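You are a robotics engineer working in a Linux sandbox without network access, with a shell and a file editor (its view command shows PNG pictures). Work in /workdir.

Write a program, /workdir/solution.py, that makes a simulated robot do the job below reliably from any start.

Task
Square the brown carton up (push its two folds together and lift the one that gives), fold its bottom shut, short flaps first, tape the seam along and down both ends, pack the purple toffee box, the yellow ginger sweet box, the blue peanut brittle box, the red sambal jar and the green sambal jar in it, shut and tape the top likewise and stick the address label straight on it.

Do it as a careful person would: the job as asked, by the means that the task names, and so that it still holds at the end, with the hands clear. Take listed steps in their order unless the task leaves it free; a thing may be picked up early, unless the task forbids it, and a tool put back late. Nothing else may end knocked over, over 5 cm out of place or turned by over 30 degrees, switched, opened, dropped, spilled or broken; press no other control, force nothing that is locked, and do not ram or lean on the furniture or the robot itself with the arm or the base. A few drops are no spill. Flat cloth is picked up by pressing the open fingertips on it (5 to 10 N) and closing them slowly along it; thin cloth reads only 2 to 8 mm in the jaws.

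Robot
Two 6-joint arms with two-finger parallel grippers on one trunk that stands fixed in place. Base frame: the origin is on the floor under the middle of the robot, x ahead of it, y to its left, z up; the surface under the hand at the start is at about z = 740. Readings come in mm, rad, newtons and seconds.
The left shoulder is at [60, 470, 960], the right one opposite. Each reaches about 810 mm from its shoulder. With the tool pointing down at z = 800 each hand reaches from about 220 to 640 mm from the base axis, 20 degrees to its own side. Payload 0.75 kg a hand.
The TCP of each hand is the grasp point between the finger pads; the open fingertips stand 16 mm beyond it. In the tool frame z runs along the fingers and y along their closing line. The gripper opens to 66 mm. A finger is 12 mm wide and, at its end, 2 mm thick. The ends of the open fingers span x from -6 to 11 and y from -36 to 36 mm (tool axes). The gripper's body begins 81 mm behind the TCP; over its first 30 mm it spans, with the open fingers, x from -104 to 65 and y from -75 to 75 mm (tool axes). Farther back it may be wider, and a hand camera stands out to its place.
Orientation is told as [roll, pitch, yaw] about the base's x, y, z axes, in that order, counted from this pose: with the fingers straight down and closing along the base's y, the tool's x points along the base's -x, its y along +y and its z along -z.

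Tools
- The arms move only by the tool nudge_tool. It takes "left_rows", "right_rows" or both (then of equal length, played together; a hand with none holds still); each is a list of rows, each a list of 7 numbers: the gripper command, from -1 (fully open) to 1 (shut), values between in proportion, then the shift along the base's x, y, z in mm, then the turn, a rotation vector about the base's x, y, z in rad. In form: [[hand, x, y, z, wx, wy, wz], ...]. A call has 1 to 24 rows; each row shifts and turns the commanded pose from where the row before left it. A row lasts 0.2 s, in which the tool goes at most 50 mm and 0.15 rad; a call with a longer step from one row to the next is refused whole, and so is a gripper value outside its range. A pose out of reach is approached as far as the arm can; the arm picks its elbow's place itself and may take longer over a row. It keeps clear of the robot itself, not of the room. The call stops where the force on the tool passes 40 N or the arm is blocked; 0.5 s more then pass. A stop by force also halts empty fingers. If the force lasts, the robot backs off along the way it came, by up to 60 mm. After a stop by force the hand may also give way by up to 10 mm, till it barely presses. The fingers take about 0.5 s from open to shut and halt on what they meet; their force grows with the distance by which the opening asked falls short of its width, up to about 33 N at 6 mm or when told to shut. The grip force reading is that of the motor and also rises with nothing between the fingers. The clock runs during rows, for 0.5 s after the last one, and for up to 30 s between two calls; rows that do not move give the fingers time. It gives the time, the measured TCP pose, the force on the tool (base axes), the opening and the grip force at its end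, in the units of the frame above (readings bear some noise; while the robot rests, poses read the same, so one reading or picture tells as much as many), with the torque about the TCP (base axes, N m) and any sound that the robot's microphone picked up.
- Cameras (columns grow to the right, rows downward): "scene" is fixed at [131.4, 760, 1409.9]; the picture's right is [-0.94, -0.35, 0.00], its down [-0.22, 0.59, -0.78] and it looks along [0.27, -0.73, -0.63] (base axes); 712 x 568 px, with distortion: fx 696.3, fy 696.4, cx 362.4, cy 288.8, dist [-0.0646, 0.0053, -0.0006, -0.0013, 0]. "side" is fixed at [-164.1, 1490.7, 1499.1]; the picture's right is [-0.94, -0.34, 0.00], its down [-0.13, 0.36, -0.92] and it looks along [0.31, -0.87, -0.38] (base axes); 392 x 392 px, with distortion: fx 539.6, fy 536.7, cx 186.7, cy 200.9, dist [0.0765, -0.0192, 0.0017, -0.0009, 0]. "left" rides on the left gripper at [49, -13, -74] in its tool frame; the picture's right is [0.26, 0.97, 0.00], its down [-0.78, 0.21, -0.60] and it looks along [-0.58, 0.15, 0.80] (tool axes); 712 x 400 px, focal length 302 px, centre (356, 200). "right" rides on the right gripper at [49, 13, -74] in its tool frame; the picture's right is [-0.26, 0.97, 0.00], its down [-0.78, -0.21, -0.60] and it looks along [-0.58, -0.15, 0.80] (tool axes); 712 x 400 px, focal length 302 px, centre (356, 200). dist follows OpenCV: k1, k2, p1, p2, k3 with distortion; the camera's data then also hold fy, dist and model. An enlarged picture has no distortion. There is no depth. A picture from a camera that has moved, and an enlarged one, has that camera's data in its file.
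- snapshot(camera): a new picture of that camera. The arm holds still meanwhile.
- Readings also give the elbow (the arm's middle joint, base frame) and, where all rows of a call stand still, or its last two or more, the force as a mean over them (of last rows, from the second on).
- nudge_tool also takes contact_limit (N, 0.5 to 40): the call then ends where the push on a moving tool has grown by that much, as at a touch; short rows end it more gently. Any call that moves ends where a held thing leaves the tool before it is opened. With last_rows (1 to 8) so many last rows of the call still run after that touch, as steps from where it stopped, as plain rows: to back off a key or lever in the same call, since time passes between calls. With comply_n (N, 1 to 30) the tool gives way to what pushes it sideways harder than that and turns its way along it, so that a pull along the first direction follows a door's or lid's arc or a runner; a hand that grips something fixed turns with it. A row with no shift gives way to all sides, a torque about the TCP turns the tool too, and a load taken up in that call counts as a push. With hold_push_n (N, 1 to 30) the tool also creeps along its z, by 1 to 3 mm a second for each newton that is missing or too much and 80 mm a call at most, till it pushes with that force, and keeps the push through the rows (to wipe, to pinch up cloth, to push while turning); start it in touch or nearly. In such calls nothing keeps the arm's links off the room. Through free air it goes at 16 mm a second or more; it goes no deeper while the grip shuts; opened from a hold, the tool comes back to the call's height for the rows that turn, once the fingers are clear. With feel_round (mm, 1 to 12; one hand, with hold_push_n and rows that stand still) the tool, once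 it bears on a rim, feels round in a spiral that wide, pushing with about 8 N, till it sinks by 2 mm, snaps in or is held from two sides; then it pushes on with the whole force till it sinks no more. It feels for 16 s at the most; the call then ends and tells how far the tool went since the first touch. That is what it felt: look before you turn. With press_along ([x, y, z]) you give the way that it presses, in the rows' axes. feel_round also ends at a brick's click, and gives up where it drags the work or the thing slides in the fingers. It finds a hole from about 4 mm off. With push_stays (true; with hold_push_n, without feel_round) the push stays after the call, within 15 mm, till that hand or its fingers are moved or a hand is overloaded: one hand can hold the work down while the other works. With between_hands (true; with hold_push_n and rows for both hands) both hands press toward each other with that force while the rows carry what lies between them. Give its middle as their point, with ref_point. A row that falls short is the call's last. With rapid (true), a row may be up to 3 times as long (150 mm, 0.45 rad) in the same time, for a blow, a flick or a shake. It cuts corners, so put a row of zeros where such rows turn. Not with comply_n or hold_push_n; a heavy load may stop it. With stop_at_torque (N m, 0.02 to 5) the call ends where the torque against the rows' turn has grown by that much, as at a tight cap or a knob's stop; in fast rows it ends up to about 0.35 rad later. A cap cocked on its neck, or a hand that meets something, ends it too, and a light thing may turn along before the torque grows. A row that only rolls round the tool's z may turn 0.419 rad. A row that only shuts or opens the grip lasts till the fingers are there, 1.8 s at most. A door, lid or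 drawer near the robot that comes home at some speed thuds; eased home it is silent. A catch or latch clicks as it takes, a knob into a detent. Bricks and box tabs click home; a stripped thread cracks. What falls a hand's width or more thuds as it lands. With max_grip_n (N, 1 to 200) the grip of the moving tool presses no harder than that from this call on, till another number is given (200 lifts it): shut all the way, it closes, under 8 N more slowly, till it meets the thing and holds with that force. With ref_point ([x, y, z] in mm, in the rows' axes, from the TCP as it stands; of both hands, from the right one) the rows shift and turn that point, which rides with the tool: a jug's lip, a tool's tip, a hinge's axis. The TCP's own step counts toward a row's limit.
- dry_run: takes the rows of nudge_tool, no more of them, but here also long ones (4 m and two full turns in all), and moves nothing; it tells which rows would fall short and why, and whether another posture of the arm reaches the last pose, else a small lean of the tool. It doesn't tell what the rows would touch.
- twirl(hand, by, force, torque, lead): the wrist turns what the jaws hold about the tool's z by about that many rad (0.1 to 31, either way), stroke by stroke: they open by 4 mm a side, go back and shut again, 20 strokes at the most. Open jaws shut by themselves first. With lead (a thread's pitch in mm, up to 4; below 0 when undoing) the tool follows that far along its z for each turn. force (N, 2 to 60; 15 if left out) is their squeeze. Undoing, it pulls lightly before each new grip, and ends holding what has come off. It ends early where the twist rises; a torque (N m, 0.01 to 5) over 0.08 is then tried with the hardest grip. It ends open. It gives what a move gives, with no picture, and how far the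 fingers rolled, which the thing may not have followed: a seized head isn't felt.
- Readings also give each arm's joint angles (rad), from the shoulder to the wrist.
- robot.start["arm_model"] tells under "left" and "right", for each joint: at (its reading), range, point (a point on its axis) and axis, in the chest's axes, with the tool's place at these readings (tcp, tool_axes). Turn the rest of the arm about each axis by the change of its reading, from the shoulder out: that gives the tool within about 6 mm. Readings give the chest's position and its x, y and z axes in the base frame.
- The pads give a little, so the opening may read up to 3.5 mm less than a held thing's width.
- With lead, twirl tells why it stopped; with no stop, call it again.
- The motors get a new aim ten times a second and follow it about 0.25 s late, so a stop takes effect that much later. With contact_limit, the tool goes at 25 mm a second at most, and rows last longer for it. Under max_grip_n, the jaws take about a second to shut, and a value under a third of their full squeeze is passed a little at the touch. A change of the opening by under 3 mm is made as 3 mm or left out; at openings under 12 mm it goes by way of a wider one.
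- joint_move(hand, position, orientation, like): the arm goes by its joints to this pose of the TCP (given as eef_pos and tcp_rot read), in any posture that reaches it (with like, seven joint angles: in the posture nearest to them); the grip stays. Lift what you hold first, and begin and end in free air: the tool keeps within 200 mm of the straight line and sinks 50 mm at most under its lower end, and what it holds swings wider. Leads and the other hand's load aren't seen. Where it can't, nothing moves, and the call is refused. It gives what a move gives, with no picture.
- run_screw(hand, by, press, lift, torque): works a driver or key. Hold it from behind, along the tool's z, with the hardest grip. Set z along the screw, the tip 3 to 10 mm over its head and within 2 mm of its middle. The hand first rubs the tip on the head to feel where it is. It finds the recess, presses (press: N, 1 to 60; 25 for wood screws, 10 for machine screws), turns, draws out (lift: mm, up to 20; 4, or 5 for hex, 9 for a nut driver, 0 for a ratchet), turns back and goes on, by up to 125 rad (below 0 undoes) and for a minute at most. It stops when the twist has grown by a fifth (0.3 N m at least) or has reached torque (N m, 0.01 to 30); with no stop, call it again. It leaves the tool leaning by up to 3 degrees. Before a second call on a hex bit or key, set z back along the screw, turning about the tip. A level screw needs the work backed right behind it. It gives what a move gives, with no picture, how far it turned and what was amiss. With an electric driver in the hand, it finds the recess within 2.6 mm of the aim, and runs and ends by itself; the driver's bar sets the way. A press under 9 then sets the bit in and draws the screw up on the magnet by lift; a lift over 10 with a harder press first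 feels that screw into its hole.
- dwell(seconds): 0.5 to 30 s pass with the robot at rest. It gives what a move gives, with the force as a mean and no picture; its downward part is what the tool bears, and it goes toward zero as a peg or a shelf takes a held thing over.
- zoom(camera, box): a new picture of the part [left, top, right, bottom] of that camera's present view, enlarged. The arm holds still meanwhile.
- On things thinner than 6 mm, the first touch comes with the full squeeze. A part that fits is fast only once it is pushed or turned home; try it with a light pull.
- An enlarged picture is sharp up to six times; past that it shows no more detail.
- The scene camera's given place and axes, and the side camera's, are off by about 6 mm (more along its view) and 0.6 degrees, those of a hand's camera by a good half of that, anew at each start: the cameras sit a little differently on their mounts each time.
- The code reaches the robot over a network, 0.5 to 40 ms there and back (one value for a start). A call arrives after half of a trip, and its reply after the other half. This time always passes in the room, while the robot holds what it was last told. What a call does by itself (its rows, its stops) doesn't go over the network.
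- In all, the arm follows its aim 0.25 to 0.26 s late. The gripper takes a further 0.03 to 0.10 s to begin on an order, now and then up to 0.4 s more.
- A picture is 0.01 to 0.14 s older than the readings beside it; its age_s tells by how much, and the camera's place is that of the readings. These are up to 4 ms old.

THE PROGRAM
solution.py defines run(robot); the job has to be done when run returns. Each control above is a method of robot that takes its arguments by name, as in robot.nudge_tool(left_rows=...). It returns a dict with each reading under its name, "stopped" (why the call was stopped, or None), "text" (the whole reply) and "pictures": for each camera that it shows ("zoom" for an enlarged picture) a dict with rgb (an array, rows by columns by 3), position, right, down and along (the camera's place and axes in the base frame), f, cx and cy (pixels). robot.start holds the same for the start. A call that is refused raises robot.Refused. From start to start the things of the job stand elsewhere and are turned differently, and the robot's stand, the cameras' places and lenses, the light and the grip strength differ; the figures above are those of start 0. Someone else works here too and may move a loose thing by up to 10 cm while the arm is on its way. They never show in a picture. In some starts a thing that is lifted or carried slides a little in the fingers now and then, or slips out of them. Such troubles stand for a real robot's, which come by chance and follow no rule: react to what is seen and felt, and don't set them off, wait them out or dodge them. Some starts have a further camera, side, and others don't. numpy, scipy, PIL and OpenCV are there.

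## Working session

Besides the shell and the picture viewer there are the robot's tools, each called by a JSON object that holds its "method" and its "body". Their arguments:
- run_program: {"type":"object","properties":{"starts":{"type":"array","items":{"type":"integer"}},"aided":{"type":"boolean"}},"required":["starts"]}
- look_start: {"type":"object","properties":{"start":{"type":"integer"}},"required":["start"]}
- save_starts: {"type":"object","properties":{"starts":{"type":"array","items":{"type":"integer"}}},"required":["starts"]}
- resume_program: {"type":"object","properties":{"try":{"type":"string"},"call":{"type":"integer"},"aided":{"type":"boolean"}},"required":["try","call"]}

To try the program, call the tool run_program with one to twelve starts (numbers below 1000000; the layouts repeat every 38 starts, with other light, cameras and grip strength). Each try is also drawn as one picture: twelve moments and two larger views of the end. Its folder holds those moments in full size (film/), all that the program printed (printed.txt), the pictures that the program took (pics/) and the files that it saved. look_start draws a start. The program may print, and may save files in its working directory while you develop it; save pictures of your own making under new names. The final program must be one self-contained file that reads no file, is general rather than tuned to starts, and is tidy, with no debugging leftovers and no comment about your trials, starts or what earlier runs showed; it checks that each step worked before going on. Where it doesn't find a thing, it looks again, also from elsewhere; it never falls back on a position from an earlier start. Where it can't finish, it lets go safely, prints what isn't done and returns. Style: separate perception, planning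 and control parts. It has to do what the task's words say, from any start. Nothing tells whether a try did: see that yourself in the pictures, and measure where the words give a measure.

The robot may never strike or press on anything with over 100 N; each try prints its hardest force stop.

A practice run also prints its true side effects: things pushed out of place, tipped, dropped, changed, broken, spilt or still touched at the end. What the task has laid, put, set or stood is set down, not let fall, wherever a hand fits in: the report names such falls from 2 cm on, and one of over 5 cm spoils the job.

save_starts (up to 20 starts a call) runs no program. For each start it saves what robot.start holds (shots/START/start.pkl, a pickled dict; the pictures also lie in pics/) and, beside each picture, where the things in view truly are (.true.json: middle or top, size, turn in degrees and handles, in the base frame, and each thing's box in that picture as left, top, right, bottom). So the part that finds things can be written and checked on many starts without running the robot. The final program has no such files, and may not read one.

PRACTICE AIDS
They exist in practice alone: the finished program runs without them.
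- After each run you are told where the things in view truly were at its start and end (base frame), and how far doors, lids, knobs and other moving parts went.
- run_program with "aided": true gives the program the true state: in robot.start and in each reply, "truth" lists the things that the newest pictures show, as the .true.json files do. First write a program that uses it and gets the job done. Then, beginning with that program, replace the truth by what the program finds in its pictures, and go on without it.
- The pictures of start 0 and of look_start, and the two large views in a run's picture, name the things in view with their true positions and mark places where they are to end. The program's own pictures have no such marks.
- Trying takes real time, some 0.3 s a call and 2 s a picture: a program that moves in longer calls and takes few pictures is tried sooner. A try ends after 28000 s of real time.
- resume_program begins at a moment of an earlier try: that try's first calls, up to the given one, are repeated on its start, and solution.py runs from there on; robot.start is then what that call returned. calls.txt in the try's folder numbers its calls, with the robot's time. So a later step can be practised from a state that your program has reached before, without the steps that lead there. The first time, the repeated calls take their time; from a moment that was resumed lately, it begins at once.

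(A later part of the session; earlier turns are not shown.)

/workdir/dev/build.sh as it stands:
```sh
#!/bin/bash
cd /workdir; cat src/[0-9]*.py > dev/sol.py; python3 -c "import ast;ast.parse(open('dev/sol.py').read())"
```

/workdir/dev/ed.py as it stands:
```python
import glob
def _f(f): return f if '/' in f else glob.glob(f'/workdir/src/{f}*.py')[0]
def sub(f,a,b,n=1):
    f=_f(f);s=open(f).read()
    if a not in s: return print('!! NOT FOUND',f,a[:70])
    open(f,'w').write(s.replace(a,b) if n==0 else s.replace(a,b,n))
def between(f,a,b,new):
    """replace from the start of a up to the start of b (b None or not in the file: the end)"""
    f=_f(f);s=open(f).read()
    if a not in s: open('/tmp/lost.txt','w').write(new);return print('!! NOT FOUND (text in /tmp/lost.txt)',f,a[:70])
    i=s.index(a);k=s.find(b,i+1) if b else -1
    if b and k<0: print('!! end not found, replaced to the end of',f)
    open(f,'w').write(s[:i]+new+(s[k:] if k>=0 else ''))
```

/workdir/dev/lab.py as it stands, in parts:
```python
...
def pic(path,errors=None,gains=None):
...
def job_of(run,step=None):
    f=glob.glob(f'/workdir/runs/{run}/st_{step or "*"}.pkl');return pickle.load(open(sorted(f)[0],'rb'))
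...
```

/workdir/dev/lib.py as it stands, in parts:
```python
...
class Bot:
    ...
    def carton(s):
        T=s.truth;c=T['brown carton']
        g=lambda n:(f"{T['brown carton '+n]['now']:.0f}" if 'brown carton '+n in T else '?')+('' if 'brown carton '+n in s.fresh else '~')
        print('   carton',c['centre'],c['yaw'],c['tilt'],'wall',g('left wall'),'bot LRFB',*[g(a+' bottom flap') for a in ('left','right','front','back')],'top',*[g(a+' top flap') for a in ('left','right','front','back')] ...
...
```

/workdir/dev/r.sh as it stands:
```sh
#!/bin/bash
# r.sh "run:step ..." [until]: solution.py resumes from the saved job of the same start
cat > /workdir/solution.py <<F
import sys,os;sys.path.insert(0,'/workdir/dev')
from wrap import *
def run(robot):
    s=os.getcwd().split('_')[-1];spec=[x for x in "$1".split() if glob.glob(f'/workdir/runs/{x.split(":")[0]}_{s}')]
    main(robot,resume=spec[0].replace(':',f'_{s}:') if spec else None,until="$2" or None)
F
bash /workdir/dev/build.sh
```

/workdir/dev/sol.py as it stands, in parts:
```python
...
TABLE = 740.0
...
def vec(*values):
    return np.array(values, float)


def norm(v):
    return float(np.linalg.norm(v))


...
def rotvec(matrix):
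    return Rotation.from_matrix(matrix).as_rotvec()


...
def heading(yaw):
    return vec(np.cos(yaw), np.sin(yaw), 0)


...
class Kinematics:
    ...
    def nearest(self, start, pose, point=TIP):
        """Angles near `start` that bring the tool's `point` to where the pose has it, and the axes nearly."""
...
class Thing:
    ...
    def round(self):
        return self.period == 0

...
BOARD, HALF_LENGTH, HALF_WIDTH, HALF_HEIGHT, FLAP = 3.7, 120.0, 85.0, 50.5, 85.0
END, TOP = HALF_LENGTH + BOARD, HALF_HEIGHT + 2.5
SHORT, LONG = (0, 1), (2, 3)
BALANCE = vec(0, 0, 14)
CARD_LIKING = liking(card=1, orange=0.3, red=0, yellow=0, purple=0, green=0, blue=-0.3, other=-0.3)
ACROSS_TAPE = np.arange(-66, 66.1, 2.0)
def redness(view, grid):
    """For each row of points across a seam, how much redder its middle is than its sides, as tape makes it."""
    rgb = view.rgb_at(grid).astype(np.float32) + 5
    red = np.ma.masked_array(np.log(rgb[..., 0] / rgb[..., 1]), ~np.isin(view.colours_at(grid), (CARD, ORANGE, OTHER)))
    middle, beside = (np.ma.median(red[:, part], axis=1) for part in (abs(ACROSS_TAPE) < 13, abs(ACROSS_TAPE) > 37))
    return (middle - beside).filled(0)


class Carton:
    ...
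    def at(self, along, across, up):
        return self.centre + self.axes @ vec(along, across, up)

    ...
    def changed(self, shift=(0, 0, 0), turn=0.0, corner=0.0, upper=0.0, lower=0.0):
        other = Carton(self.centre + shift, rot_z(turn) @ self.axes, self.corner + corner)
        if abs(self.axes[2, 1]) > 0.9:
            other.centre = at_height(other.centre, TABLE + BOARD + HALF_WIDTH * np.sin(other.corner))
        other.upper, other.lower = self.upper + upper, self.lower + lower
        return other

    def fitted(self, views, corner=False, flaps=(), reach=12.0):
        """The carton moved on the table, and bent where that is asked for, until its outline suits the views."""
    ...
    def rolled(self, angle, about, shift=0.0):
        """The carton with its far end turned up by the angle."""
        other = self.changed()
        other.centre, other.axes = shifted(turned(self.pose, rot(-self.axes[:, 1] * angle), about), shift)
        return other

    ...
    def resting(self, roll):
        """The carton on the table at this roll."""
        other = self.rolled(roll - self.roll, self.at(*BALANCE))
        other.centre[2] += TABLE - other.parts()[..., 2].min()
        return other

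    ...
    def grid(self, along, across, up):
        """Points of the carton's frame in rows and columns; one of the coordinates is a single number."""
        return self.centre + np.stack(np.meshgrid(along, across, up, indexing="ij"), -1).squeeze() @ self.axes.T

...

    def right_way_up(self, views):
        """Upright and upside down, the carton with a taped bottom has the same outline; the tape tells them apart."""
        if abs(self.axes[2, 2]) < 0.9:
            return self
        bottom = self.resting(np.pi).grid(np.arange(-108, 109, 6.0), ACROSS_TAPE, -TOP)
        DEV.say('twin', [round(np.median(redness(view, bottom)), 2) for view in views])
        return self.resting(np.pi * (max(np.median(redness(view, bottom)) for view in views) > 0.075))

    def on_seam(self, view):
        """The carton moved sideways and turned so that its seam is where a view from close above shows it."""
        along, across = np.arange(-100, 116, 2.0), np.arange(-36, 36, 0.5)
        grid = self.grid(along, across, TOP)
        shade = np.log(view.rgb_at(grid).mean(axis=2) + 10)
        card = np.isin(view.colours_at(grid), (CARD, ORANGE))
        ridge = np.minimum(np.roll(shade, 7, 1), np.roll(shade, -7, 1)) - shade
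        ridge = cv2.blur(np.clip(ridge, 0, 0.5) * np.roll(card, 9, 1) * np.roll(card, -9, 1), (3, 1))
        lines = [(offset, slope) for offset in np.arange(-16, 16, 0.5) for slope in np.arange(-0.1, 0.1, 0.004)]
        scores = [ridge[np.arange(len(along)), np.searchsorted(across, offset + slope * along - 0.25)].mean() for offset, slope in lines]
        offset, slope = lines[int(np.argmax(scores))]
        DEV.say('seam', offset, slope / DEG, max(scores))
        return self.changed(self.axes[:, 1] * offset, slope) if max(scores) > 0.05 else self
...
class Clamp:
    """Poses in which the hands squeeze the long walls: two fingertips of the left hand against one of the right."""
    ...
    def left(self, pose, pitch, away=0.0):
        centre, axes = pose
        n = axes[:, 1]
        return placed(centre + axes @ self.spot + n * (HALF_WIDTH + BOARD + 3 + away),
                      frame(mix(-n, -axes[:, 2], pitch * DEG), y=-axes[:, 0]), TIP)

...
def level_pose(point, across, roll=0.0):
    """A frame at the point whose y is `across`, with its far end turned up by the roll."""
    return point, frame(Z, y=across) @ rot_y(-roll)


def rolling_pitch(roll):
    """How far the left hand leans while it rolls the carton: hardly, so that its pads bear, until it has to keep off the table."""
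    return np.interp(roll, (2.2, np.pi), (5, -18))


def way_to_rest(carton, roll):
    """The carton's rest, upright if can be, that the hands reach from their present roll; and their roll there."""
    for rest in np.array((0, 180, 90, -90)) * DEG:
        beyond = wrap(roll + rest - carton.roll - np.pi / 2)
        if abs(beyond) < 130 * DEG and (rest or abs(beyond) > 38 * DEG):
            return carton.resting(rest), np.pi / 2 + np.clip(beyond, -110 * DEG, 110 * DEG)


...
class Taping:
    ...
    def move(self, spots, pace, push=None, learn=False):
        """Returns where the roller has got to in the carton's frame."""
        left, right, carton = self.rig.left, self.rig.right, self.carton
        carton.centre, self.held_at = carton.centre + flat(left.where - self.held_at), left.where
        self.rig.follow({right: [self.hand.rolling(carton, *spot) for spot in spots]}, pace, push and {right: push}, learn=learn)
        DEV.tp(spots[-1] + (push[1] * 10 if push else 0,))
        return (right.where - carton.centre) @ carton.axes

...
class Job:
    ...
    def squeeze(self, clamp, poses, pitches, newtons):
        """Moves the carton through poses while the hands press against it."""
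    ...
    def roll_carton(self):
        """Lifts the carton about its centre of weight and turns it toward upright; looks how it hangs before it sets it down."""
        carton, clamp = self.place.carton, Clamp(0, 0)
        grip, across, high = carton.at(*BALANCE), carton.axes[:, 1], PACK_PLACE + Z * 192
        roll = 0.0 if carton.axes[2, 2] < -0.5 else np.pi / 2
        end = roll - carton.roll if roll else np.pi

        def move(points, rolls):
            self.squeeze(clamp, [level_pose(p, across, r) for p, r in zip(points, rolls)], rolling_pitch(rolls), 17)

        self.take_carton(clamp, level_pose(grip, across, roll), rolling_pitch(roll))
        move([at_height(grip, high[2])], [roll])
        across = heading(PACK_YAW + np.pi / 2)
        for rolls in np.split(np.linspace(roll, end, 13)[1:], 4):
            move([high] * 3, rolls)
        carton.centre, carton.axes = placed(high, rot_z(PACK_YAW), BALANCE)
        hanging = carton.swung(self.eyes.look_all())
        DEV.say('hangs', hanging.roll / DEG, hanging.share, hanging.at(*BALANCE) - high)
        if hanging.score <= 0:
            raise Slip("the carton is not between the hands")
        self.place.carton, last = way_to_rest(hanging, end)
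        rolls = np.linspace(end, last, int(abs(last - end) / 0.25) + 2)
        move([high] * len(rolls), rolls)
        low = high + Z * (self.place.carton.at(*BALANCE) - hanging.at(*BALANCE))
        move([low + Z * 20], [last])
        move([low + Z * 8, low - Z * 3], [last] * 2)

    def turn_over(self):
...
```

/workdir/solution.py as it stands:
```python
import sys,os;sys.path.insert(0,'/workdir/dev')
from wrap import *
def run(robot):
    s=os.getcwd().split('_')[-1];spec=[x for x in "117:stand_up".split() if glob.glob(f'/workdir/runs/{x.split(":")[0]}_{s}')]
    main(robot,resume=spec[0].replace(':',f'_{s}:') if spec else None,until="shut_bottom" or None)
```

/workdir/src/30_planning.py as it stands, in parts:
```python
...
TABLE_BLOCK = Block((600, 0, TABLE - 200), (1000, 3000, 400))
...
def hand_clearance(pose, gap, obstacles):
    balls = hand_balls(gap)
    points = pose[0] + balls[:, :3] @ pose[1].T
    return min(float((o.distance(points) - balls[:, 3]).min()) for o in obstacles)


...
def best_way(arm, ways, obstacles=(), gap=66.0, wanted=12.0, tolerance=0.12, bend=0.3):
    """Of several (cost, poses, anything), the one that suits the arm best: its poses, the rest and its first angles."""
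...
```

```bash
cd /workdir/dev; cat lab.py; cat > ta.py <<'E'
from lab import *
j,c,T=job_of('117_start111','tape')
L=j.left;clamp=Clamp(0,0);across=heading(np.pi/2)
pose=level_pose(vec(370,70,862),across,0)
q=best_way(L,[(0,[clamp.left(pose,5,25)],None)])[2]
high=PACK_PLACE+Z*192
for r in np.linspace(0,np.pi,7):
    P=clamp.left(level_pose(high,across,r),5);q=L.nearest(q,P,TIP);print(round(r,2),np.round(q,2).tolist(),round(norm(L.pose(q)[0]-P[0]),1),round(norm(rotvec(L.pose(q)[1]@P[1].T))/DEG,1),round(hand_clearance(P,66,[TABLE_BLOCK])))
for h,p in ((150,5),(120,5),(100,5),(100,-5),(87,-10),(77,-10),(77,-14),(77,-18),(67,-18)):
    P=clamp.left(level_pose(PACK_PLACE+Z*h,across,np.pi),p);q=L.nearest(q,P,TIP);print(h,p,np.round(q,2).tolist(),round(norm(L.pose(q)[0]-P[0]),1),round(hand_clearance(P,66,[TABLE_BLOCK])))
E
python3 ta.py; grep -n "def hand_clearance" -B12 -A10 ../src/30_planning.py
```

```text
from wrap import *
L=pickle.load(open('layouts.pkl','rb'))
def views_of(s):
    views,err,pts=pickle.load(open(f'sv{s}.pkl','rb'))
    gains={src:white_balance([v for v in views if v.source==src]) for src in ('scene',)+SIDES}
    for v in views:
        v.colours=sort_colours(v.rgb*gains[v.source])
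    return views
import json,lib
class _A: pass
def pic(path,errors=None,gains=None):
    d=json.load(open(path[:-4]+'.json'));d['rgb']=cv2.imread(path)[...,::-1];src=path[:-4].split('_')[-1];a=None
    if src in SIDES:
        C=np.column_stack([d['right'],d['down'],d['along']]);R=Rotation.from_matrix(C@lib.CAMR[src].T).as_matrix();p=vec(*d['position'])-R@lib.CAMP[src]
        k=Kinematics(src);S=k.solutions((p,R));a=_A();a.q=S[0] if S else vec(*WATCH[src])
        if not S or joint_margin(a.q)<0: a.q=k.nearest(np.clip(a.q,JOINT_LOW,JOINT_HIGH),(p,R))
    v=View(d,src,a,(gains or {}).get(src,1.0));v.name=path.split('/')[-1]
    if errors: v.place,v.axes=v.corrected(errors[src],Kinematics(src) if a else None)
    return v
def pics(run): return sorted([p for p in glob.glob(f'/workdir/runs/{run}/pics/*.png') if not p.split('/')[-1].startswith('000') and 'zoom' not in p and 'side' not in p],key=lambda p:int(p.split('/')[-1].split('_')[0]))
def job_of(run,step=None):
    f=glob.glob(f'/workdir/runs/{run}/st_{step or "*"}.pkl');return pickle.load(open(sorted(f)[0],'rb'))
def survey_of(run):
    j=job_of(run)[0];V=[pic(p,j.eyes.errors) for p in pics(run)[:27]]
    gains={src:white_balance([v for v in V if v.source==src]) for src in ('scene',)+SIDES}
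    for v in V: v.gains=gains[v.source];v.colours=sort_colours(v.rgb*v.gains)
    return V
PAL=np.array([(0,0,0),(128,128,128),(120,200,255),(170,120,60),(255,255,255),(160,0,200),(255,255,0),(0,0,255),(255,0,0),(0,200,0),(255,140,0)],np.uint8)
def show(V,w=400,out='v.png'):
    ims=[]
    for v in V:
        for im in (v.rgb,PAL[v.colours]):
            h=w*9//16;k=min(w/im.shape[1],h/im.shape[0]);im=cv2.resize(im,None,fx=k,fy=k,interpolation=cv2.INTER_AREA);o=np.zeros((h,w,3),np.uint8);o[:im.shape[0],:im.shape[1]]=im[:h,:w];ims.append(o)
    n=max(1,1600//w);ims+=[ims[0]*0]*(-len(ims)%n)
    cv2.imwrite('/workdir/dev/'+out,np.vstack([np.hstack(ims[i:i+n]) for i in range(0,len(ims),n)])[...,::-1])
0.0 [0.29, 0.42, 2.2, 1.78, 1.34, 0.44] 0.1 0.1 87
0.52 [0.3, 0.41, 2.23, 1.83, 1.33, -0.11] 0.1 0.1 98
1.05 [0.3, 0.42, 2.25, 1.89, 1.35, -0.68] 0.1 0.1 125
1.57 [0.3, 0.44, 2.26, 1.93, 1.4, -1.23] 0.1 0.1 114
2.09 [0.3, 0.47, 2.25, 1.93, 1.45, -1.77] 0.1 0.1 118
2.62 [0.3, 0.5, 2.22, 1.91, 1.49, -2.3] 0.1 0.1 118
3.14 [0.29, 0.52, 2.19, 1.87, 1.52, -2.8] 0.1 0.1 114
150 5 [0.29, 0.66, 2.16, 1.87, 1.55, -2.91] 0.0 72
120 5 [0.29, 0.76, 2.12, 1.87, 1.57, -2.97] 0.0 42
100 5 [0.29, 0.83, 2.09, 1.87, 1.58, -3.0] 0.4 22
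100 -5 [0.29, 0.7, 2.15, 1.82, 1.39, -2.93] 0.1 40
87 -10 [0.3, 0.69, 2.15, 1.8, 1.3, -2.91] 0.0 36
77 -10 [0.3, 0.72, 2.14, 1.81, 1.31, -2.93] 0.0 26
77 -14 [0.31, 0.67, 2.15, 1.79, 1.23, -2.89] 0.0 33
77 -18 [0.32, 0.62, 2.16, 1.76, 1.15, -2.84] 0.0 41
67 -18 [0.32, 0.66, 2.15, 1.77, 1.16, -2.87] 0.0 31
28-         Block((60, 470, 865), (204, 120, 100)), Block((60, -470, 865), (204, 120, 100))]
29-
30-
31-def hand_balls(gap):
32-    """Balls (x, y, z, radius in the tool frame) that cover a hand whose fingers are `gap` apart."""
33-    finger = [(2.5, 2, 11, 6), (2.5, 5, -2, 10), (2.5, 9, -20, 13), (2.5, 14, -40, 17), (2.5, 19, -64, 21)]
34-    body = [(0, 56, -96, 22), (0, -56, -96, 22), (0, 22, -98, 25), (0, -22, -98, 25), (30, 0, -100, 22),
35-            (55, 9, -85, 17), (55, -9, -85, 17), (-50, 0, -118, 26), (-86, 0, -117, 28), (0, 0, -140, 42),
36-            (0, 0, -190, 46)]
37-    return np.array([(x, s * (y + gap / 2), z, r) for x, y, z, r in finger for s in (1, -1)] + body, float)
38-
39-
40:def hand_clearance(pose, gap, obstacles):
41-    balls = hand_balls(gap)
42-    points = pose[0] + balls[:, :3] @ pose[1].T
43-    return min(float((o.distance(points) - balls[:, 3]).min()) for o in obstacles)
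44-
45-
46-def arm_balls(arm, q):
47-    """Centres and radii of balls that cover an arm and its load."""
48-    p, tool, elbow, wrist, _ = arm.chain(q + arm.zero)
49-    hand = np.vstack([hand_balls(arm.width), arm.load])
50-    links = [wrist + (elbow - wrist) * t for t in (0.2, 0.4, 0.6, 0.8, 1)] + [(elbow + arm.shoulder) / 2]
```

```bash
cd /workdir/dev; cat > /tmp/e.py <<'E'
from ed import *
between('32','''def rolling_pitch''','''def way_to_rest''','''def rolling_pitch(point, roll):
    """How far the left hand leans while it rolls the carton: hardly, so that its pads bear, until it has to keep off the table."""
    return np.interp(point[2] - TABLE, (68, 112), (26 if roll < np.pi / 2 else -13, 5))


''')
sub('24','BALANCE = vec(0, 0, 14)','BALANCE = vec(7, 0, 16)')
sub('58','''            self.squeeze(clamp, [level_pose(p, across, r) for p, r in zip(points, rolls)], rolling_pitch(rolls), 17)
''','''            self.squeeze(clamp, [level_pose(p, across, r) for p, r in zip(points, rolls)], list(map(rolling_pitch, points, rolls)), 17)
''')
sub('58','rolling_pitch(roll))','rolling_pitch(grip, roll))')
sub('58','''        move([low + Z * 20], [last])
        move([low + Z * 8, low - Z * 3], [last] * 2)
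''','''        move([low + Z * 44], [last])
        move([low + Z * 20, low + Z * 8, low - Z * 3], [last] * 3)
''')
between('24','''    def right_way_up''','''    def on_seam''','''    def right_way_up(self, views):
        """With only its bottom shut, the carton has the same outline when it is turned end over end; the tape tells which it is."""
        def tape(grid):
            return max(np.median(redness(view, grid)) for view in views)

        if abs(self.axes[2, 2]) > 0.9:
            return self.resting(np.pi * (tape(self.resting(np.pi).grid(np.arange(-108, 109, 6.0), ACROSS_TAPE, -TOP)) > 0.075))
        twins = self, self.rolled(np.pi, self.at(0, 0, FLAP / 2))
        return max(twins, key=lambda twin: tape(twin.grid(END * twin.axes[2, 0], ACROSS_TAPE, np.arange(-42, -15, 4.0)).swapaxes(0, 1)))

''')
E
PYTHONPATH=.:$PYTHONPATH python3 /tmp/e.py; bash build.sh; grep -n "snapshot" ../runs/117_start111/calls.txt | awk -F: '{print $2}' | awk '$1>385 && $1<425' | tr '\n' ' '; ls ../runs/117_start111/pics | tail -60 | tr '\n' ' '
```

```text
387 501.9 s snapshot 391 510.8 s snapshot 392 510.9 s snapshot 393 510.9 s snapshot 398 520.7 s snapshot 400 522.3 s snapshot 402 524.5 s snapshot 404 526.3 s snapshot 406 528.1 s snapshot 408 529.9 s snapshot 409 529.9 s snapshot 410 530.0 s snapshot 411 530.0 s snapshot 413 531.4 s snapshot 421 546.1 s snapshot 422 546.2 s snapshot 423 546.2 s snapshot 430_scene.json 430_scene.png 432_scene.json 432_scene.png 433_scene.json 433_scene.png 434_left.json 434_left.png 435_right.json 435_right.png 437_scene.json 437_scene.png 445_scene.json 445_scene.png 446_left.json 446_left.png 447_right.json 447_right.png 453_scene.json 453_scene.png 455_scene.json 455_scene.png 457_scene.json 457_scene.png 459_scene.json 459_scene.png 461_scene.json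 461_scene.png 463_scene.json 463_scene.png 464_scene.json 464_scene.png 465_left.json 465_left.png 466_right.json 466_right.png 468_scene.json 468_scene.png 470_scene.json 470_scene.png 472_scene.json 472_scene.png 476_scene.json 476_scene.png 477_left.json 477_left.png 478_right.json 478_right.png 483_scene.json 483_scene.png 485_scene.json 485_scene.png 489_scene.json 489_scene.png 490_left.json 490_left.png 491_right.json 491_right.png 492_scene.json 492_scene.png 
```

```bash
cd /workdir/dev; cat > ta.py <<'E'
from lab import *
sol.DEV=sys.modules['wrap']
j,c,T=job_of('117_start111','fail')
base='/workdir/runs/117_start111/pics/'
for n,cen,yaw in ((391,(452,69,864),-1),(476,(451,70,864),0),(489,(333,2,864),41)):
    V=[pic(f'{base}{n+k}_{s}.png',j.eyes.errors,j.eyes.gains) for k,s in enumerate(('scene','left','right'))]
    c=j.place.carton.changed(vec(*cen)-j.place.carton.centre,(yaw-41)*DEG).fitted(V)
    tw=c,c.rolled(np.pi,c.at(0,0,FLAP/2))
    for t in tw: print(n,t.centre,t.axes[:,2],[round(float(np.median(redness(v,t.grid(END*t.axes[2,0],ACROSS_TAPE,np.arange(-42,-15,4.0)).swapaxes(0,1)))),2) for v in V])
    print(c.right_way_up(V).centre)
E
python3 ta.py; cd /workdir; bash dev/r.sh "117:tape" turn_over
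```

```text
Traceback (most recent call last):
  File "/workdir/dev/ta.py", line 6, in <module>
    V=[pic(f'{base}{n+k}_{s}.png',j.eyes.errors,j.eyes.gains) for k,s in enumerate(('scene','left','right'))]
       ~~~^^^^^^^^^^^^^^^^^^^^^^^^^^^^^^^^^^^^^^^^^^^^^^^^^^^
  File "/workdir/dev/lab.py", line 12, in pic
    d=json.load(open(path[:-4]+'.json'));d['rgb']=cv2.imread(path)[...,::-1];src=path[:-4].split('_')[-1];a=None
                ~~~~^^^^^^^^^^^^^^^^^^^
FileNotFoundError: [Errno 2] No such file or directory: '/workdir/runs/117_start111/pics/391_scene.json'
```

{"method": "resume_program", "body": {"try": "117_start111", "call": 345, "aided": true}}

```text
start 111: the program ran to its end; ended at 511 s after 48 calls; force stops 0; side effects: none; picture: runs/119_start111/film.png
truly, at the start (base frame, mm): brown carton middle [376.0, 137.0, 742.0], turned -72.0 degrees; purple toffee box middle [494.0, 465.0, 756.0], turned 24.0 degrees; brown carton inside top [333.0, 123.0, 828.0], turned -72.0 degrees; yellow ginger sweet box middle [463.0, 353.0, 755.0], turned -132.0 degrees; blue peanut brittle box middle [612.0, 131.0, 757.0], turned 93.0 degrees; red sambal jar middle [340.0, 406.0, 770.0], turned -91.0 degrees; green sambal jar middle [613.0, 355.0, 770.0], turned 176.0 degrees; address label middle [673.0, -199.0, 815.0], turned -107.0 degrees; brown carton back bottom flap middle [339.0, -53.0, 752.0], turned to 0.0 degrees (shut 90.0, open 0.0); brown carton front bottom flap middle [286.0, 108.0, 742.0], turned to 0.0 degrees (shut 90.0, open 0.0); brown carton left bottom flap middle [279.0, 143.0, 749.0], turned to 0.0 degrees (shut 90.0, open 0.0); brown carton back wall middle [428.0, -24.0, 752.0], turned to 178.0 degrees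 (shut 90.0, open 0.0); brown carton left wall middle [365.0, 171.0, 749.0], turned to 2.0 degrees (shut 90.0, open 0.0); brown carton back top flap middle [518.0, 5.0, 752.0], turned to 0.0 degrees (shut 90.0, open 0.0); brown carton front top flap middle [465.0, 166.0, 742.0], turned to 0.0 degrees (shut 90.0, open 0.0); brown carton left top flap middle [450.0, 198.0, 749.0], turned to 0.0 degrees (shut 90.0, open 0.0)
truly, at the end (base frame, mm): brown carton middle [379.0, -14.0, 792.0], turned -180.0 degrees; purple toffee box middle [494.0, 465.0, 756.0], turned 24.0 degrees; brown carton inside top [378.0, 73.0, 748.0], turned -180.0 degrees; yellow ginger sweet box middle [532.0, 365.0, 755.0], turned -133.0 degrees; blue peanut brittle box middle [414.0, 568.0, 757.0], turned 0.0 degrees; red sambal jar middle [340.0, 406.0, 770.0], turned -91.0 degrees; green sambal jar middle [613.0, 355.0, 770.0], turned 176.0 degrees; address label middle [673.0, -199.0, 815.0], turned -107.0 degrees; brown carton back top flap middle [372.0, 159.0, 886.0], turned to 0.9 degrees (shut 90.0, open 0.0); red tape gun middle [428.0, -343.0, 769.0], turned 28.0 degrees; brown carton back wall middle [372.0, 160.0, 792.0], turned to 92.3 degrees (shut 90.0, open 0.0); brown carton left top flap middle [497.0, 73.0, 882.0], turned to -0.0 degrees (shut 90.0, open 0.0); brown carton right top flap middle [253.0, 72.0, 882.0], turned to 0.0 degrees (shut 90.0, open 0.0); brown carton back bottom flap middle [372.0, 116.0, 742.0], turned to 90.2 degrees (shut 90.0, open 0.0); brown carton left wall middle [497.0, 73.0, 792.0], turned to 87.7 degrees (shut 90.0, open 0.0); brown carton front top flap middle [379.0, -13.0, 886.0], turned to 1.1 degrees (shut 90.0, open 0.0)
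truly, parts that move: brown carton back bottom flap turns from 90 (shut) to 0 (open) degrees: 0 at the start, -2.1 to 90.3 on the way, 90.2 at the end; brown carton front bottom flap turns from 90 (shut) to 0 (open) degrees: 0 at the start, -1.5 to 90.3 on the way, 90.2 at the end; brown carton left bottom flap turns from 90 (shut) to 0 (open) degrees: 0 at the start, 0 to 150 on the way, 90 at the end; brown carton back wall turns from 90 (shut) to 0 (open) degrees: 178 at the start, 45 to 178 on the way, 92.3 at the end; brown carton left wall turns from 90 (shut) to 0 (open) degrees: 2 at the start, 2 to 135 on the way, 87.7 at the end; brown carton back top flap turns from 90 (shut) to 0 (open) degrees: 0 at the start, -2.1 to 1.7 on the way, 0.9 at the end; brown carton front top flap turns from 90 (shut) to 0 (open) degrees: 0 at the start, -0.5 to 7.5 on the way, 1.1 at the end; brown carton left top flap turns from 90 (shut) to 0 (open) degrees: 0 at the start, 0 to 0 on the way, -0 at the end
```

```bash
cd /workdir; cut -c1-170 runs/119_start111/log.txt; ls runs/117_start111/pics/*.png | sed 's/.*\///' | sort -n | awk -F_ '$1>380 && $1<426' | tr '\n' ' '
```

```text
  err [5 4 2] rot [0 0 1] L [-11  87 -18] [-79  87 -17] R [-44 -95 -16] F [10  9 -1] [ -6 -11   1]
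  err [3 2 2] rot [-1  0  0] L [-13  88 -16] [-81  88 -16] R [-46 -94 -16] F [ 6 10 -1] [ -5 -13   0]
  err [1 2 3] rot [-2  0  0] L [-12  90 -14] [-80  91 -14] R [-47 -91 -16] F [ 2 10 -1] [ -2 -12   0]
   M[367  70 876] yaw-2 cor90 up[90 90 90 90] lo[0 0 0 0] sh0.98 | T[371, -15, 876] 0/90 w88~,88 B 91 90 90 90 T -0~ 0~ 1~ 1
  err [10  2 18] rot [0 0 0] L [ 27  87 -17] [-41  87 -17] R [-11 -92 -18] F [ 0 10  1] [ -1 -10   1]
  err [ 7  1 16] rot [2 0 0] L [ 28  86 -16] [-40  86 -16] R [-10 -92 -17] F [ 2 12 -2] [  0 -12  -3]
  err [-3  3 12] rot [1 0 0] L [ 28  87 -11] [-40  87 -11] R [ -9 -91  -6] F [ 0 13 -1] [ -1 -15   0]
  err [-8  2  1] rot [3 1 0] L [ 32  87 -10] [-36  87 -10] R [ -2 -91  -1] F [ 0 14  1] [ -2 -15   0]
  err [ -3   1 -10] rot [ 4  0 -1] L [ 35  87 -11] [-33  87 -10] R [  8 -90  -2] F [-2 16 -2] [ -2 -16   2]
  err [ 10   3 -12] rot [ 2  0 -1] L [ 39  87 -14] [-29  87 -13] R [ 14 -91 -10] F [ 0 14 -1] [ -2 -15   0]
   hangs 0.53 0.96 [5.5 0.  6.5]
  err [ 10   3 -12] rot [ 2 -1 -1] L [ 39  87 -14] [-29  87 -13] R [ 14 -91 -10] F [ 0 15  0] [ -2 -16   0]
  err [ 9  4 -9] rot [ 2 -1 -1] L [ 39  87 -13] [-29  87 -12] R [ 14 -91 -11] F [-1 11  1] [  0 -12   1]
  err [ 9  3 -9] rot [ 0 -1  0] L [ 40  87 -14] [-28  87 -14] R [ 15 -91 -10] F [-2 18  5] [ -2 -17   2]
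   M[366  72 794] yaw2 cor90 up[0 0 0 0] lo[90 90 90 90] sh0.98 | T[379, -14, 792] -180/90 w88,88~ B 90~ 90~ 90~ 90 T -0 0 1 1
== turn_over call 393 sim 511 real 98 T[379, -14, 792] -180/90 w88,88~ B 90~ 90~ 90~ 90 T -0 0 1 1
384_scene.png 385_left.png 386_right.png 392_scene.png 394_scene.png 396_scene.png 398_scene.png 400_scene.png 402_scene.png 403_scene.png 404_left.png 405_right.png 407_scene.png 409_scene.png 411_scene.png 415_scene.png 416_left.png 417_right.png 422_scene.png 424_scene.png 
```

```bash
cd /workdir/dev; sed -i 's/(391,(452/(415,(452/' ta.py; python3 ta.py; sed -n '/== shut_top/,$p' ../runs/117_start53/log.txt | cut -c1-220 | tail -22; awk '$1>=672 && $1<=690' ../runs/117_start53/calls.txt | cut -c1-200
```

```text
415 [369.9  70.2 864. ] [ 1. -0.  0.] [0.21, -0.01, -0.04]
415 [454.9  69.8 864. ] [-1.  0. -0.] [-0.06, -0.0, -0.0]
[369.9  70.2 864. ]
476 [369.   69.3 864. ] [1. 0. 0.] [0.21, -0.01, -0.05]
476 [454.   69.9 864. ] [-1. -0. -0.] [-0.03, -0.01, 0.0]
[369.   69.3 864. ]
489 [333.5   1.9 864. ] [0.8 0.6 0. ] [0.0, 0.13, 0.01]
489 [398.6  56.5 864. ] [-0.8 -0.6 -0. ] [0.0, 0.0, 0.01]
[333.5   1.9 864. ]
  [-8 65 20 60] R[-5 -2 59]m[-3  2  6] f [0.2 0.  8.6] true[-11  -8  65] ax[ 1 -2] t19 w22 T[352, -167, 792] 142/90  rip
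  [-40  65  28  60] R[-39  -2  58]m[-1  2  7] f [ 0.8 -0.3  4.1] true[-44  -9  66] ax[ 2 -1] t28 w22 T[352, -167, 792] 142/90  rip, rip
  [-75  65  37  60] R[-74  -2  58]m[-1  2  7] f [ 1.1 -0.8  5.5] true[-78  -9  65] ax[ 2 -1] t37 w22 T[352, -167, 792] 142/90  rip
  [-98  65  43  60] R[-98   0  57]m[0 0 8] f [ 0.9 -1.   6.3] true[-102   -9   66] ax[ 2 -1] t43 w22 T[352, -167, 792] 142/90  rip, rip
  [-111   65   46   60] R[-111   -2   57]m[0 2 8] f [ 0.9 -1.   5.6] true[-116  -11   65] ax[ 2 -1] t46 w22 T[352, -167, 792] 142/90 
  [-132   65   50   40] R[-138   -5   48]m[ 7  5 16] f [ 0.4  0.5 -0.3] true[-143  -12   57] ax[ 2 -1] t49 w22 T[352, -167, 792] 142/90 
  [-138   45   56    0] R[-139    1   52]m[ 1 -1 -7] f [ 0.4 -0.1 -0.4] true[-144   -7   60] ax[ 3 -1] t57 w22 T[352, -167, 792] 142/90 
  [-143   45   56    0] R[-144    3   52]m[ 2 -3 -7] f [ 0.3 -0.3  0. ] true[-150   -6   59] ax[ 3 -1] t56 w22 T[352, -167, 792] 142/90 
  [-149   45   56    0] R[-150    3   53]m[ 1 -3 -8] f [ 1.5  1.  -0.7] true[-157   -5   60] ax[ 3 -2] t56 w22 T[352, -167, 792] 142/90 
  [-136   44   58   35] R[-128    2   51]m[-8 -2 -7] f [-3.5 -0.6  2. ] true[-134   -5   57] ax[ 3 -1] t59 w22 T[352, -167, 792] 142/90 
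  [-136   37   58   40] R[-127    5   52]m[ -8  -5 -15] f [-6.5  1.   5.2] true[-133   -6   58] ax[ 3 -1] t59 w22 T[352, -167, 792] 142/90 
  [-136   37   58   48] R[-129   -1   33]m[-7  1  4] f [-2.6 -0.3 -0.1] true[-138  -12   37] ax[1 0] t55 w22 T[352, -167, 792] 142/90 
  [-136   37   58   55] R[-127   -1   33]m[-9  1  4] f [-3.8  0.2 -0.5] true[-138  -11   34] ax[1 0] t55 w22 T[352, -167, 792] 142/90  rip
  [-136   13   58   40] R[-126   -2   11]m[-10   2   2] f [-4.2  0.2  0.3] true[-139  -14   10] ax[1 0] t54 w22 T[352, -167, 792] 142/90  rip
  [-136    2   58   25] R[-126   -4    0]m[-10   4   2] f [-2.6  1.   0.6] true[-140  -14   -1] ax[1 0] t54 w22 T[352, -167, 792] 142/90 
  [678]  heard: snap
  [-240  110   10    0] R[-245   -4  100]m[ 5  4 10] f [-0.1 -0.7 -0.6] true[-255  -14  110] ax[0 0] t7 w22 T[352, -167, 792] 142/90  snap
  [684] stopped in row 15 (right hand): the held thing left the tool; the commanded pose is now the measured one heard: thud
FAIL Trouble('no way for the hand to get there') @ tape_top:2604 > tape:2596 > use_gun:2320 > take_gun:2300 > grip_gun:2263 > best_way:1055
== fail 716
T[352, -167, 792] 142/90 w88~,88 B 90~ 90~ 90~ 90 T 90 90 90 90
gave up
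672 869.2 s nudge_tool
673 869.2 s snapshot
674 870.8 s nudge_tool
675 870.8 s snapshot
676 871.7 s nudge_tool
677 871.7 s snapshot
678 877.1 s nudge_tool
679 878.2 s nudge_tool
680 878.2 s snapshot
681 880.7 s nudge_tool
682 886.2 s nudge_tool
683 891.9 s nudge_tool
684 895.2 s nudge_tool
685 896.0 s joint_move
686 897.3 s nudge_tool
687 898.8 s nudge_tool
688 904.1 s nudge_tool
689 906.6 s nudge_tool
690 906.7 s snapshot
```

```bash
cd /workdir; cat src/22_models.py
```

```text
def liking(**weights):
    """How much each colour class speaks for a thing. What isn't named speaks against it, but for DARK."""
    return np.array([{"dark": 0, **weights}.get(name, -1) for name in COLOURS], np.float32)


class Evidence:
    """Pictures, weighed for one kind of thing."""

    def __init__(self, views, weights):
        self.views, self.weights = views, weights
        self.maps = [weights[view.colours] for view in views]

    def score(self, parts):
        total = 0.0
        for view, weights in zip(self.views, self.maps):
            window, mask = view.outline(parts)
            if mask.size:
                total += cv2.mean(weights[window], mask)[0] * cv2.countNonZero(mask)
        return total

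    def support(self, parts):
        """How many pixels within the outlines speak for the thing, and their share of those that tell anything."""
        seen = np.concatenate([weights[window][mask > 0] for weights, (window, mask)
                               in zip(self.maps, (view.outline(parts) for view in self.views))] + [[]])
        pro, contra = seen[seen > 0].sum(), -seen[seen < 0].sum()
        return pro, pro / (pro + contra + 1)


def best_values(score, start, steps, stiffness=0.0, rounds=2):
    """The values near `start` that score best; `stiffness` holds them near it."""
    start, steps = np.asarray(start, float), np.asarray(steps, float)
    x = np.zeros(len(start))
    for size in 0.5 ** np.arange(rounds):
        simplex = x + size * np.vstack([np.zeros(len(x)), np.eye(len(x))])
        x = minimize(lambda v: np.sum(stiffness * v ** 2) - score(start + v * steps), x, method="Nelder-Mead",
                     options=dict(initial_simplex=simplex, xatol=0.04, fatol=np.inf, maxfev=60 * len(x),
                                  adaptive=len(x) > 4)).x
    return start + x * steps


def slab(centre, size):
    return np.tile(box_corners(size) + centre, (3, 1))


def drum(centre, diameter, height):
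    ring = np.array([heading(a) for a in np.arange(12) * np.pi / 6]) * diameter * 0.512
    return np.vstack([ring - Z * height / 2, ring + Z * height / 2]) + centre


class Thing:
    """A rigid thing on the table. Each of its layers is a list of convex solids with the colours to be seen there."""

    lies, lookalike = False, None

    def __init__(self, name, size, layers, period=np.pi, middle=0.0):
        self.name, self.size, self.period, self.middle = name, vec(*size), period, middle
        self.layers = [(np.array(solids), weights) for solids, weights in layers]
        self.place, self.yaw, self.level, self.score = None, 0.0, TABLE, 0.0

    @property
    def round(self):
        return self.period == 0

    @property
    def pose(self):
        return self.place, rot_z(self.yaw)

    def block(self):
        return Block(self.place + Z * self.size[2] / 2, self.size, self.yaw)

    def _parts(self, solids, values):
        return solids @ rot_z(0.0 if self.round else values[2]).T + at_height(values, self.level)

    def _guesses(self, views, region):
        (x0, y0), (x1, y1) = region
        grid = np.stack(np.meshgrid(np.arange(x0, x1, 5.0), np.arange(y0, y1, 5.0), [self.level + self.size[2] - 2]), -1)[:, :, 0]
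        votes = np.array([self.layers[0][1][view.colours_at(grid)] for view in views])
        votes = np.where(votes > 0, 3 * votes ** 2, votes).sum(axis=0) / ((votes != 0).sum(axis=0) + 1)
        near, around = (cv2.GaussianBlur(np.maximum(votes, 0).astype(np.float32), (0, 0), self.size[:2].min() / k) for k in (16, 7))
        votes = near - around
        if self.lookalike and self.lookalike.place is not None:
            votes[self.lookalike.block().distance(grid.reshape(-1, 3)).reshape(votes.shape) < 15] = -np.inf
        for _ in range(6):
            peak = grid[np.unravel_index(votes.argmax(), votes.shape)]
            votes[np.linalg.norm(grid - peak, axis=2) < self.size[:2].min() * 0.6] = -np.inf
            yield self._turns(peak, 15 * DEG)

    def _turns(self, middle, step):
        yaws = [0.0] if self.round else np.arange(0, self.period, step)
        return [vec(*(middle - heading(yaw) * self.middle)[:2], yaw) for yaw in yaws]

    def locate(self, views, region=None):
        """Looks for the thing within a region (least and greatest x and y) or near its place; tells whether it is there."""
        region = region or (self.place[:2] - 135, self.place[:2] + 135)
        layers = [(Evidence(views, weights), solids) for solids, weights in self.layers]

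        def score(values):
            return sum(evidence.score(self._parts(solids, values)) for evidence, solids in layers)

        def refined(guess):
            return best_values(score, guess, (10, 10, 0.15))

        guesses = sorted((max(group, key=score) for group in self._guesses(views, region)), key=score)[-3:]
        best = max(map(refined, guesses + ([] if self.place is None else [vec(*self.place[:2], self.yaw)])), key=score)
        best = max(best, refined(max(self._turns(flat(best) + heading(best[2]) * self.middle, 5 * DEG), key=score)), key=score)
        pixels, share = self.found = layers[0][0].support(self._parts(layers[0][1], best))
        if pixels < 150 or share < 0.55:
            return False
        self.place, self.score = at_height(best, self.level), score(best)
        self.yaw = 0.0 if self.round else self.yaw + wrap(best[2] - self.yaw, self.period)
        return True


RIVALS = dict(purple=-0.5, yellow=-0.5, blue=-0.5, red=-0.3, green=-0.3)


class Box(Thing):
    """A small box. On its side it looks much the same; its width between the fingers tells how it rests."""

    def __init__(self, name, size):
        colour = name.split()[0]
        self.colour = COLOURS.index(colour)
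        body = [slab(Z * size[2] / 2, size)], liking(**{**RIVALS, colour: 1}, white=0, other=0, card=-0.5, cloth=-0.6,
                                                      orange=0.7 if colour == "yellow" else -1)
        print_on_top = [slab(Z * size[2], vec(*size) * (0.9, 0.58, 0))], liking(white=0.5, other=0.2, card=0)
        super().__init__(name, size, [body, print_on_top])

    def tumble(self):
        self.size[1:] = sorted(self.size[1:], reverse=True)

    def examine(self, views):
        return self.locate(views)

    def fits(self, width):
        if abs(width + 1 - self.size[2]) < 4:
            self.size = self.size[[0, 2, 1]]
        return abs(width + 1 - self.size[1]) < 4.5


class Jar(Thing):
    """A jar that stands or, after a fall, lies with its x toward the lid."""

    def __init__(self, name):
        colour = name.split()[0]
        lid = [drum(Z * 52, 51, 16)], liking(**{**RIVALS, colour: 1}, white=-0.5, other=-0.5)
        whole = liking(**{**RIVALS, "yellow": 0, colour: 1}, white=0.3, other=0.2, card=-0.6)
        super().__init__(name, (51, 51, 60), [lid], period=0)
        self.colour, self.standing = COLOURS.index(colour), (self.size, self.period, self.layers)
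        self.outlines = (Thing(name, (51, 51, 60), [([drum(Z * 30, 50, 60)], whole)], period=0),
                         Thing(name, (60, 51, 51), [([drum(0 * Z, 50, 60) @ rot_y(np.pi / 2).T + Z * 25.5], whole)]))

    @property
    def lies(self):
        return not self.round

    def stand(self):
        self.size, self.period, self.layers = self.standing

    def tumble(self):
        lying = self.outlines[1]
        self.size, self.period, self.layers = lying.size, lying.period, lying.layers

    def examine(self, views):
        """Tells from close pictures whether the jar stands or lies, and at which end the lid is: that is the brighter one."""
        for outline in self.outlines:
            outline.place, outline.level, outline.score = self.place, self.level, 0.0
            outline.locate(views)
        DEV.say('outlines', [(round(o.score), o.place.round(), round(o.yaw / DEG), np.round(o.found, 2)) for o in self.outlines])
        if self.outlines[0].score > self.outlines[1].score:
            self.stand()
            return self.locate(views)
        self.tumble()
        if not self.locate(views):
            return False
        self.yaw = max(self.yaw, self.yaw + np.pi, key=lambda yaw: sum(self._glow(view, yaw) for view in views))
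        DEV.say('glow', [[round(self._glow(view, yaw)) for view in views] for yaw in (self.yaw, self.yaw + np.pi)], self.yaw / DEG)
        return True

    def _glow(self, view, yaw):
        """How bright the jar's colour is round the end that points toward the yaw."""
        normals = np.array([mix(Z, heading(yaw + np.pi / 2), a) for a in np.linspace(-1.5, 1.5, 15)])
        points = self.place + Z * 25.5 + normals * 25 + heading(yaw) * np.arange(19.0, 29, 2)[:, None, None]
        seen = (normals @ unit(view.place - self.place) > 0.3) & (view.colours_at(points) == self.colour)
        return float(((view.rgb_at(points).max(axis=2) / 100.0) ** 2 * seen).sum()) * view.focal[0] / norm(view.place - self.place)

    def fits(self, width):
        return abs(width + 1 - self.size[1]) < 4.5


def make_goods():
    return [Box("purple toffee box", (105, 48, 32)), Box("yellow ginger sweet box", (85, 50, 30)),
            Box("blue peanut brittle box", (95, 45, 35)), Jar("red sambal jar"), Jar("green sambal jar")]


def make_gun():
    body = [slab((-88, -17, 29), (132, 25, 24)), drum(vec(35, 9, 29), 109, 48)], liking(red=1, orange=1, card=0.5, other=0)
    red = [slab((-88, -17, 29), (132, 25, 24)), drum(vec(35, 9, 54), 74, 1)], liking(red=1, other=0)
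    return Thing("tape gun", (307, 125, 58), [body, red], 2 * np.pi, 35.0)


GUN_GRIP, ROLLER, ROLLER_RADIUS = vec(-44, -17, 24), vec(141, -50, 29), 12.0


def gun_seat(pitch, forward=0.0, upward=0.0):
    """The pose of the tape gun in the frame of the tool that holds its handle at this pitch."""
    axes = frame(mix(-Z, X, pitch), y=-Y).T
    return -axes @ (GUN_GRIP + (forward, 0, upward)), axes


def find_gun_seat(gun, views, tool):
    """How the gun has settled between the fingers."""
    layers = [(Evidence(views, weights), solids) for solids, weights in
              ((gun.layers[0][0], liking(red=1, orange=1, card=0, other=0)), gun.layers[1])]

    def parts(solids, values):
        place, axes = chained(tool, gun_seat(*values))
        return solids @ axes.T + place

    best = best_values(lambda v: sum(e.score(parts(solids, v)) for e, solids in layers), (45 * DEG, 0, 0), (0.08, 4, 3), 30.0, 3)
    pixels, share = layers[0][0].support(parts(layers[0][1], best))
    DEV.say('seat', best[0] / DEG, best[1:], pixels, share)
    if pixels < 5000 or share < 0.8:
        raise Trouble("the tape gun is not in the hand as it should be")
    return gun_seat(*best)


def find_roller(view, gun, axes):
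    """By how much, along the given axes, the roller and the tape that runs to it are seen beside where they should be."""
    evidence = Evidence([view], liking(orange=1, card=0.7, red=0.7, other=-0.3, dark=-0.2))
    band = np.vstack([slab(point, (2, 2, 48))[:12] for point in (ROLLER - (9, 6, 0), ROLLER + (-36, 36, 0))])
    parts = np.array([drum(ROLLER, 22, 48), band]) @ gun[1].T + gun[0]
    starts = [vec(across, up) for across in range(-24, 25, 6) for up in (-6, 0, 6)]

    def score(values):
        return evidence.score(parts + axes @ values)

    best = best_values(score, max(starts, key=score), (3, 3), 3.0)
    pixels, share = evidence.support(parts + axes @ best)
    DEV.say('roller', best, pixels, share)
    return best if share > 0.8 and pixels > 500 else np.zeros(2)


def make_label():
    sheet = [slab(Z * 75, (76, 114, 0))], liking(white=1, other=0, red=0, dark=-0.1)
    inner, outer = ([slab(Z * 75, (76 + rim, 114 + rim, 0))] for rim in (6, 50))
    white = 3.0 * (np.arange(len(COLOURS)) == WHITE)
    return Thing("address label", (76, 114, 75), [sheet, (inner, white), (outer, -white)])


def lies_in_feeder(label, views):
    """Tells whether most of the views show white paper where the label lay."""
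    sheet = np.stack(np.meshgrid(np.linspace(-34, 34, 18), np.linspace(-52, 52, 27), label.size[2]), -1) @ rot_z(label.yaw).T + label.place
    DEV.say('feeder', [round(np.mean(view.colours_at(sheet) == WHITE), 2) for view in views])
    return np.median([np.mean(view.colours_at(sheet) == WHITE) for view in views]) > 0.4


def make_blank():
    """The carton as it lies flat; its x runs from the left fold to the right one."""
    return Thing("flat carton", (410, 271, 12), [([slab(Z * 6, (412, 270, 9))], liking(card=1, orange=0.3, red=0))])


def find_table(views):
    """The least and greatest x and y of the table's top."""
    xs, ys = np.arange(60, 1000, 5.0), np.arange(-1000, 1000, 5.0)
    grid = np.stack(np.meshgrid(xs, ys, [TABLE], indexing="ij"), -1)[:, :, 0]
    seen = np.array([view.colours_at(grid) for view in views])
    top = cv2.morphologyEx(((seen == CLOTH).sum(axis=0) > 0.5 * (seen != DARK).sum(axis=0)).astype(np.uint8),
                           cv2.MORPH_OPEN, np.ones((3, 3), np.uint8))
    rows, columns = np.nonzero(top.sum(axis=1) > 20)[0], np.nonzero(top.sum(axis=0) > 20)[0]
    if not len(rows) or not len(columns):
        raise Trouble("the table was not seen")
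    return vec(xs[rows[0]], ys[columns[0]]), vec(xs[rows[-1]], ys[columns[-1]])


class Workplace:
    """What is known of the table and the things on it."""

    def __init__(self):
        self.goods, self.gun, self.label, self.blank = make_goods(), make_gun(), make_label(), make_blank()
        self.piece = {thing.name.split()[0]: thing for thing in self.goods}
        self.low = self.high = self.clutter = self.carton = None
        for thing in self.goods:
            thing.lookalike = self.gun

    @property
    def things(self):
        return [self.gun, self.label] + self.goods + [self.blank] * (self.carton is None)

    def find(self, views, things):
        """Looks all over the table; returns the things that were not found."""
        return [thing for thing in things if not thing.locate(views, (self.low, self.high))]

    def note_clutter(self, points, views):
        """Keeps those points above the table that belong to no known thing, and through which the table is not seen."""
        seen = np.array([view.colours_at(points) for view in views])
        points = points[(seen == CLOTH).sum(axis=0) < 0.3 * (seen != DARK).sum(axis=0)]
        points = points[(points[:, 2] > TABLE + 15) & (points[:, :2] > self.low).all(axis=1) & (points[:, :2] < self.high).all(axis=1)]
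        points = points[np.min([thing.block().distance(points) for thing in self.things], axis=0) > 25]
        if len(points) > 4:
            points = points[cKDTree(points).query(points, 4)[0][:, 3] < 45]
            self.clutter = Cloud(np.vstack([points, points * (1, 1, 0.5) + Z * TABLE / 2])) if len(points) else None

    def level_at(self, point):
        """The height of what a thing rests on there: the table, the flat carton or the floor of the open one."""
        if self.carton is None:
            return TABLE + 12 * (self.blank.block().distance(at_height(point, TABLE + 6)[None])[0] < 0)
        return FLOOR if (np.abs((point - self.carton.centre) @ self.carton.axes)[:2] < (HALF_LENGTH, HALF_WIDTH)).all() else TABLE

    def feeder(self):
        """The label with the feeder that holds it out toward the robot."""
        return Block(self.label.place + self.behind_label() * 14 + Z * 38, (120, 142, 76), self.label.yaw)

    def behind_label(self):
        along = heading(self.label.yaw + np.pi / 2)
        return along * np.sign(along[0])

    def obstacles(self, *but):
        things = [thing.block() for thing in self.things if thing not in but and thing is not self.label]
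        others = [self.feeder() if self.label not in but else None, self.clutter, self.carton if self.carton not in but else None]
        return [TABLE_BLOCK] + STAND + things + [other for other in others if other is not None]

    def around(self, thing):
        """What a hand that takes the thing or sets it down keeps clear of."""
        return self.obstacles(thing, self.blank)[1:]
```

```bash
cd /workdir/dev; ls ../runs/117_start53/pics/*.png | sed 's/.*\///' | sort -n | awk -F_ '$1>684' | tr '\n' ' '; cat > ta.py <<'E'
from lab import *
base='/workdir/runs/117_start53/pics/'
ims=[cv2.imread(base+n) for n in ('690_scene.png','692_right.png')]
a=cv2.resize(ims[0][130:330,430:712],None,fx=2,fy=2,interpolation=cv2.INTER_CUBIC)
cv2.imwrite('v.png',np.hstack([a,ims[1]]))
E
python3 ta.py
```

```text
686_scene.png 688_scene.png 690_scene.png 692_scene.png 695_scene.png 697_scene.png 699_scene.png 701_scene.png 703_scene.png 705_scene.png 708_scene.png 718_scene.png 719_left.png 720_right.png 722_right.png 724_right.png 726_right.png 728_right.png 730_right.png 732_right.png 734_right.png 736_right.png 738_right.png 740_right.png 742_right.png 744_right.png 745_scene.png [ WARN:0@0.308] global loadsave.cpp:275 findDecoder imread_('/workdir/runs/117_start53/pics/692_right.png'): can't open/read file: check file path/integrity
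Traceback (most recent call last):
  File "/workdir/dev/ta.py", line 5, in <module>
    cv2.imwrite('v.png',np.hstack([a,ims[1]]))
                        ~~~~~~~~~^^^^^^^^^^^^
ValueError: all the input arrays must have same number of dimensions, but the array at index 0 has 3 dimension(s) and the array at index 1 has 1 dimension(s)
```

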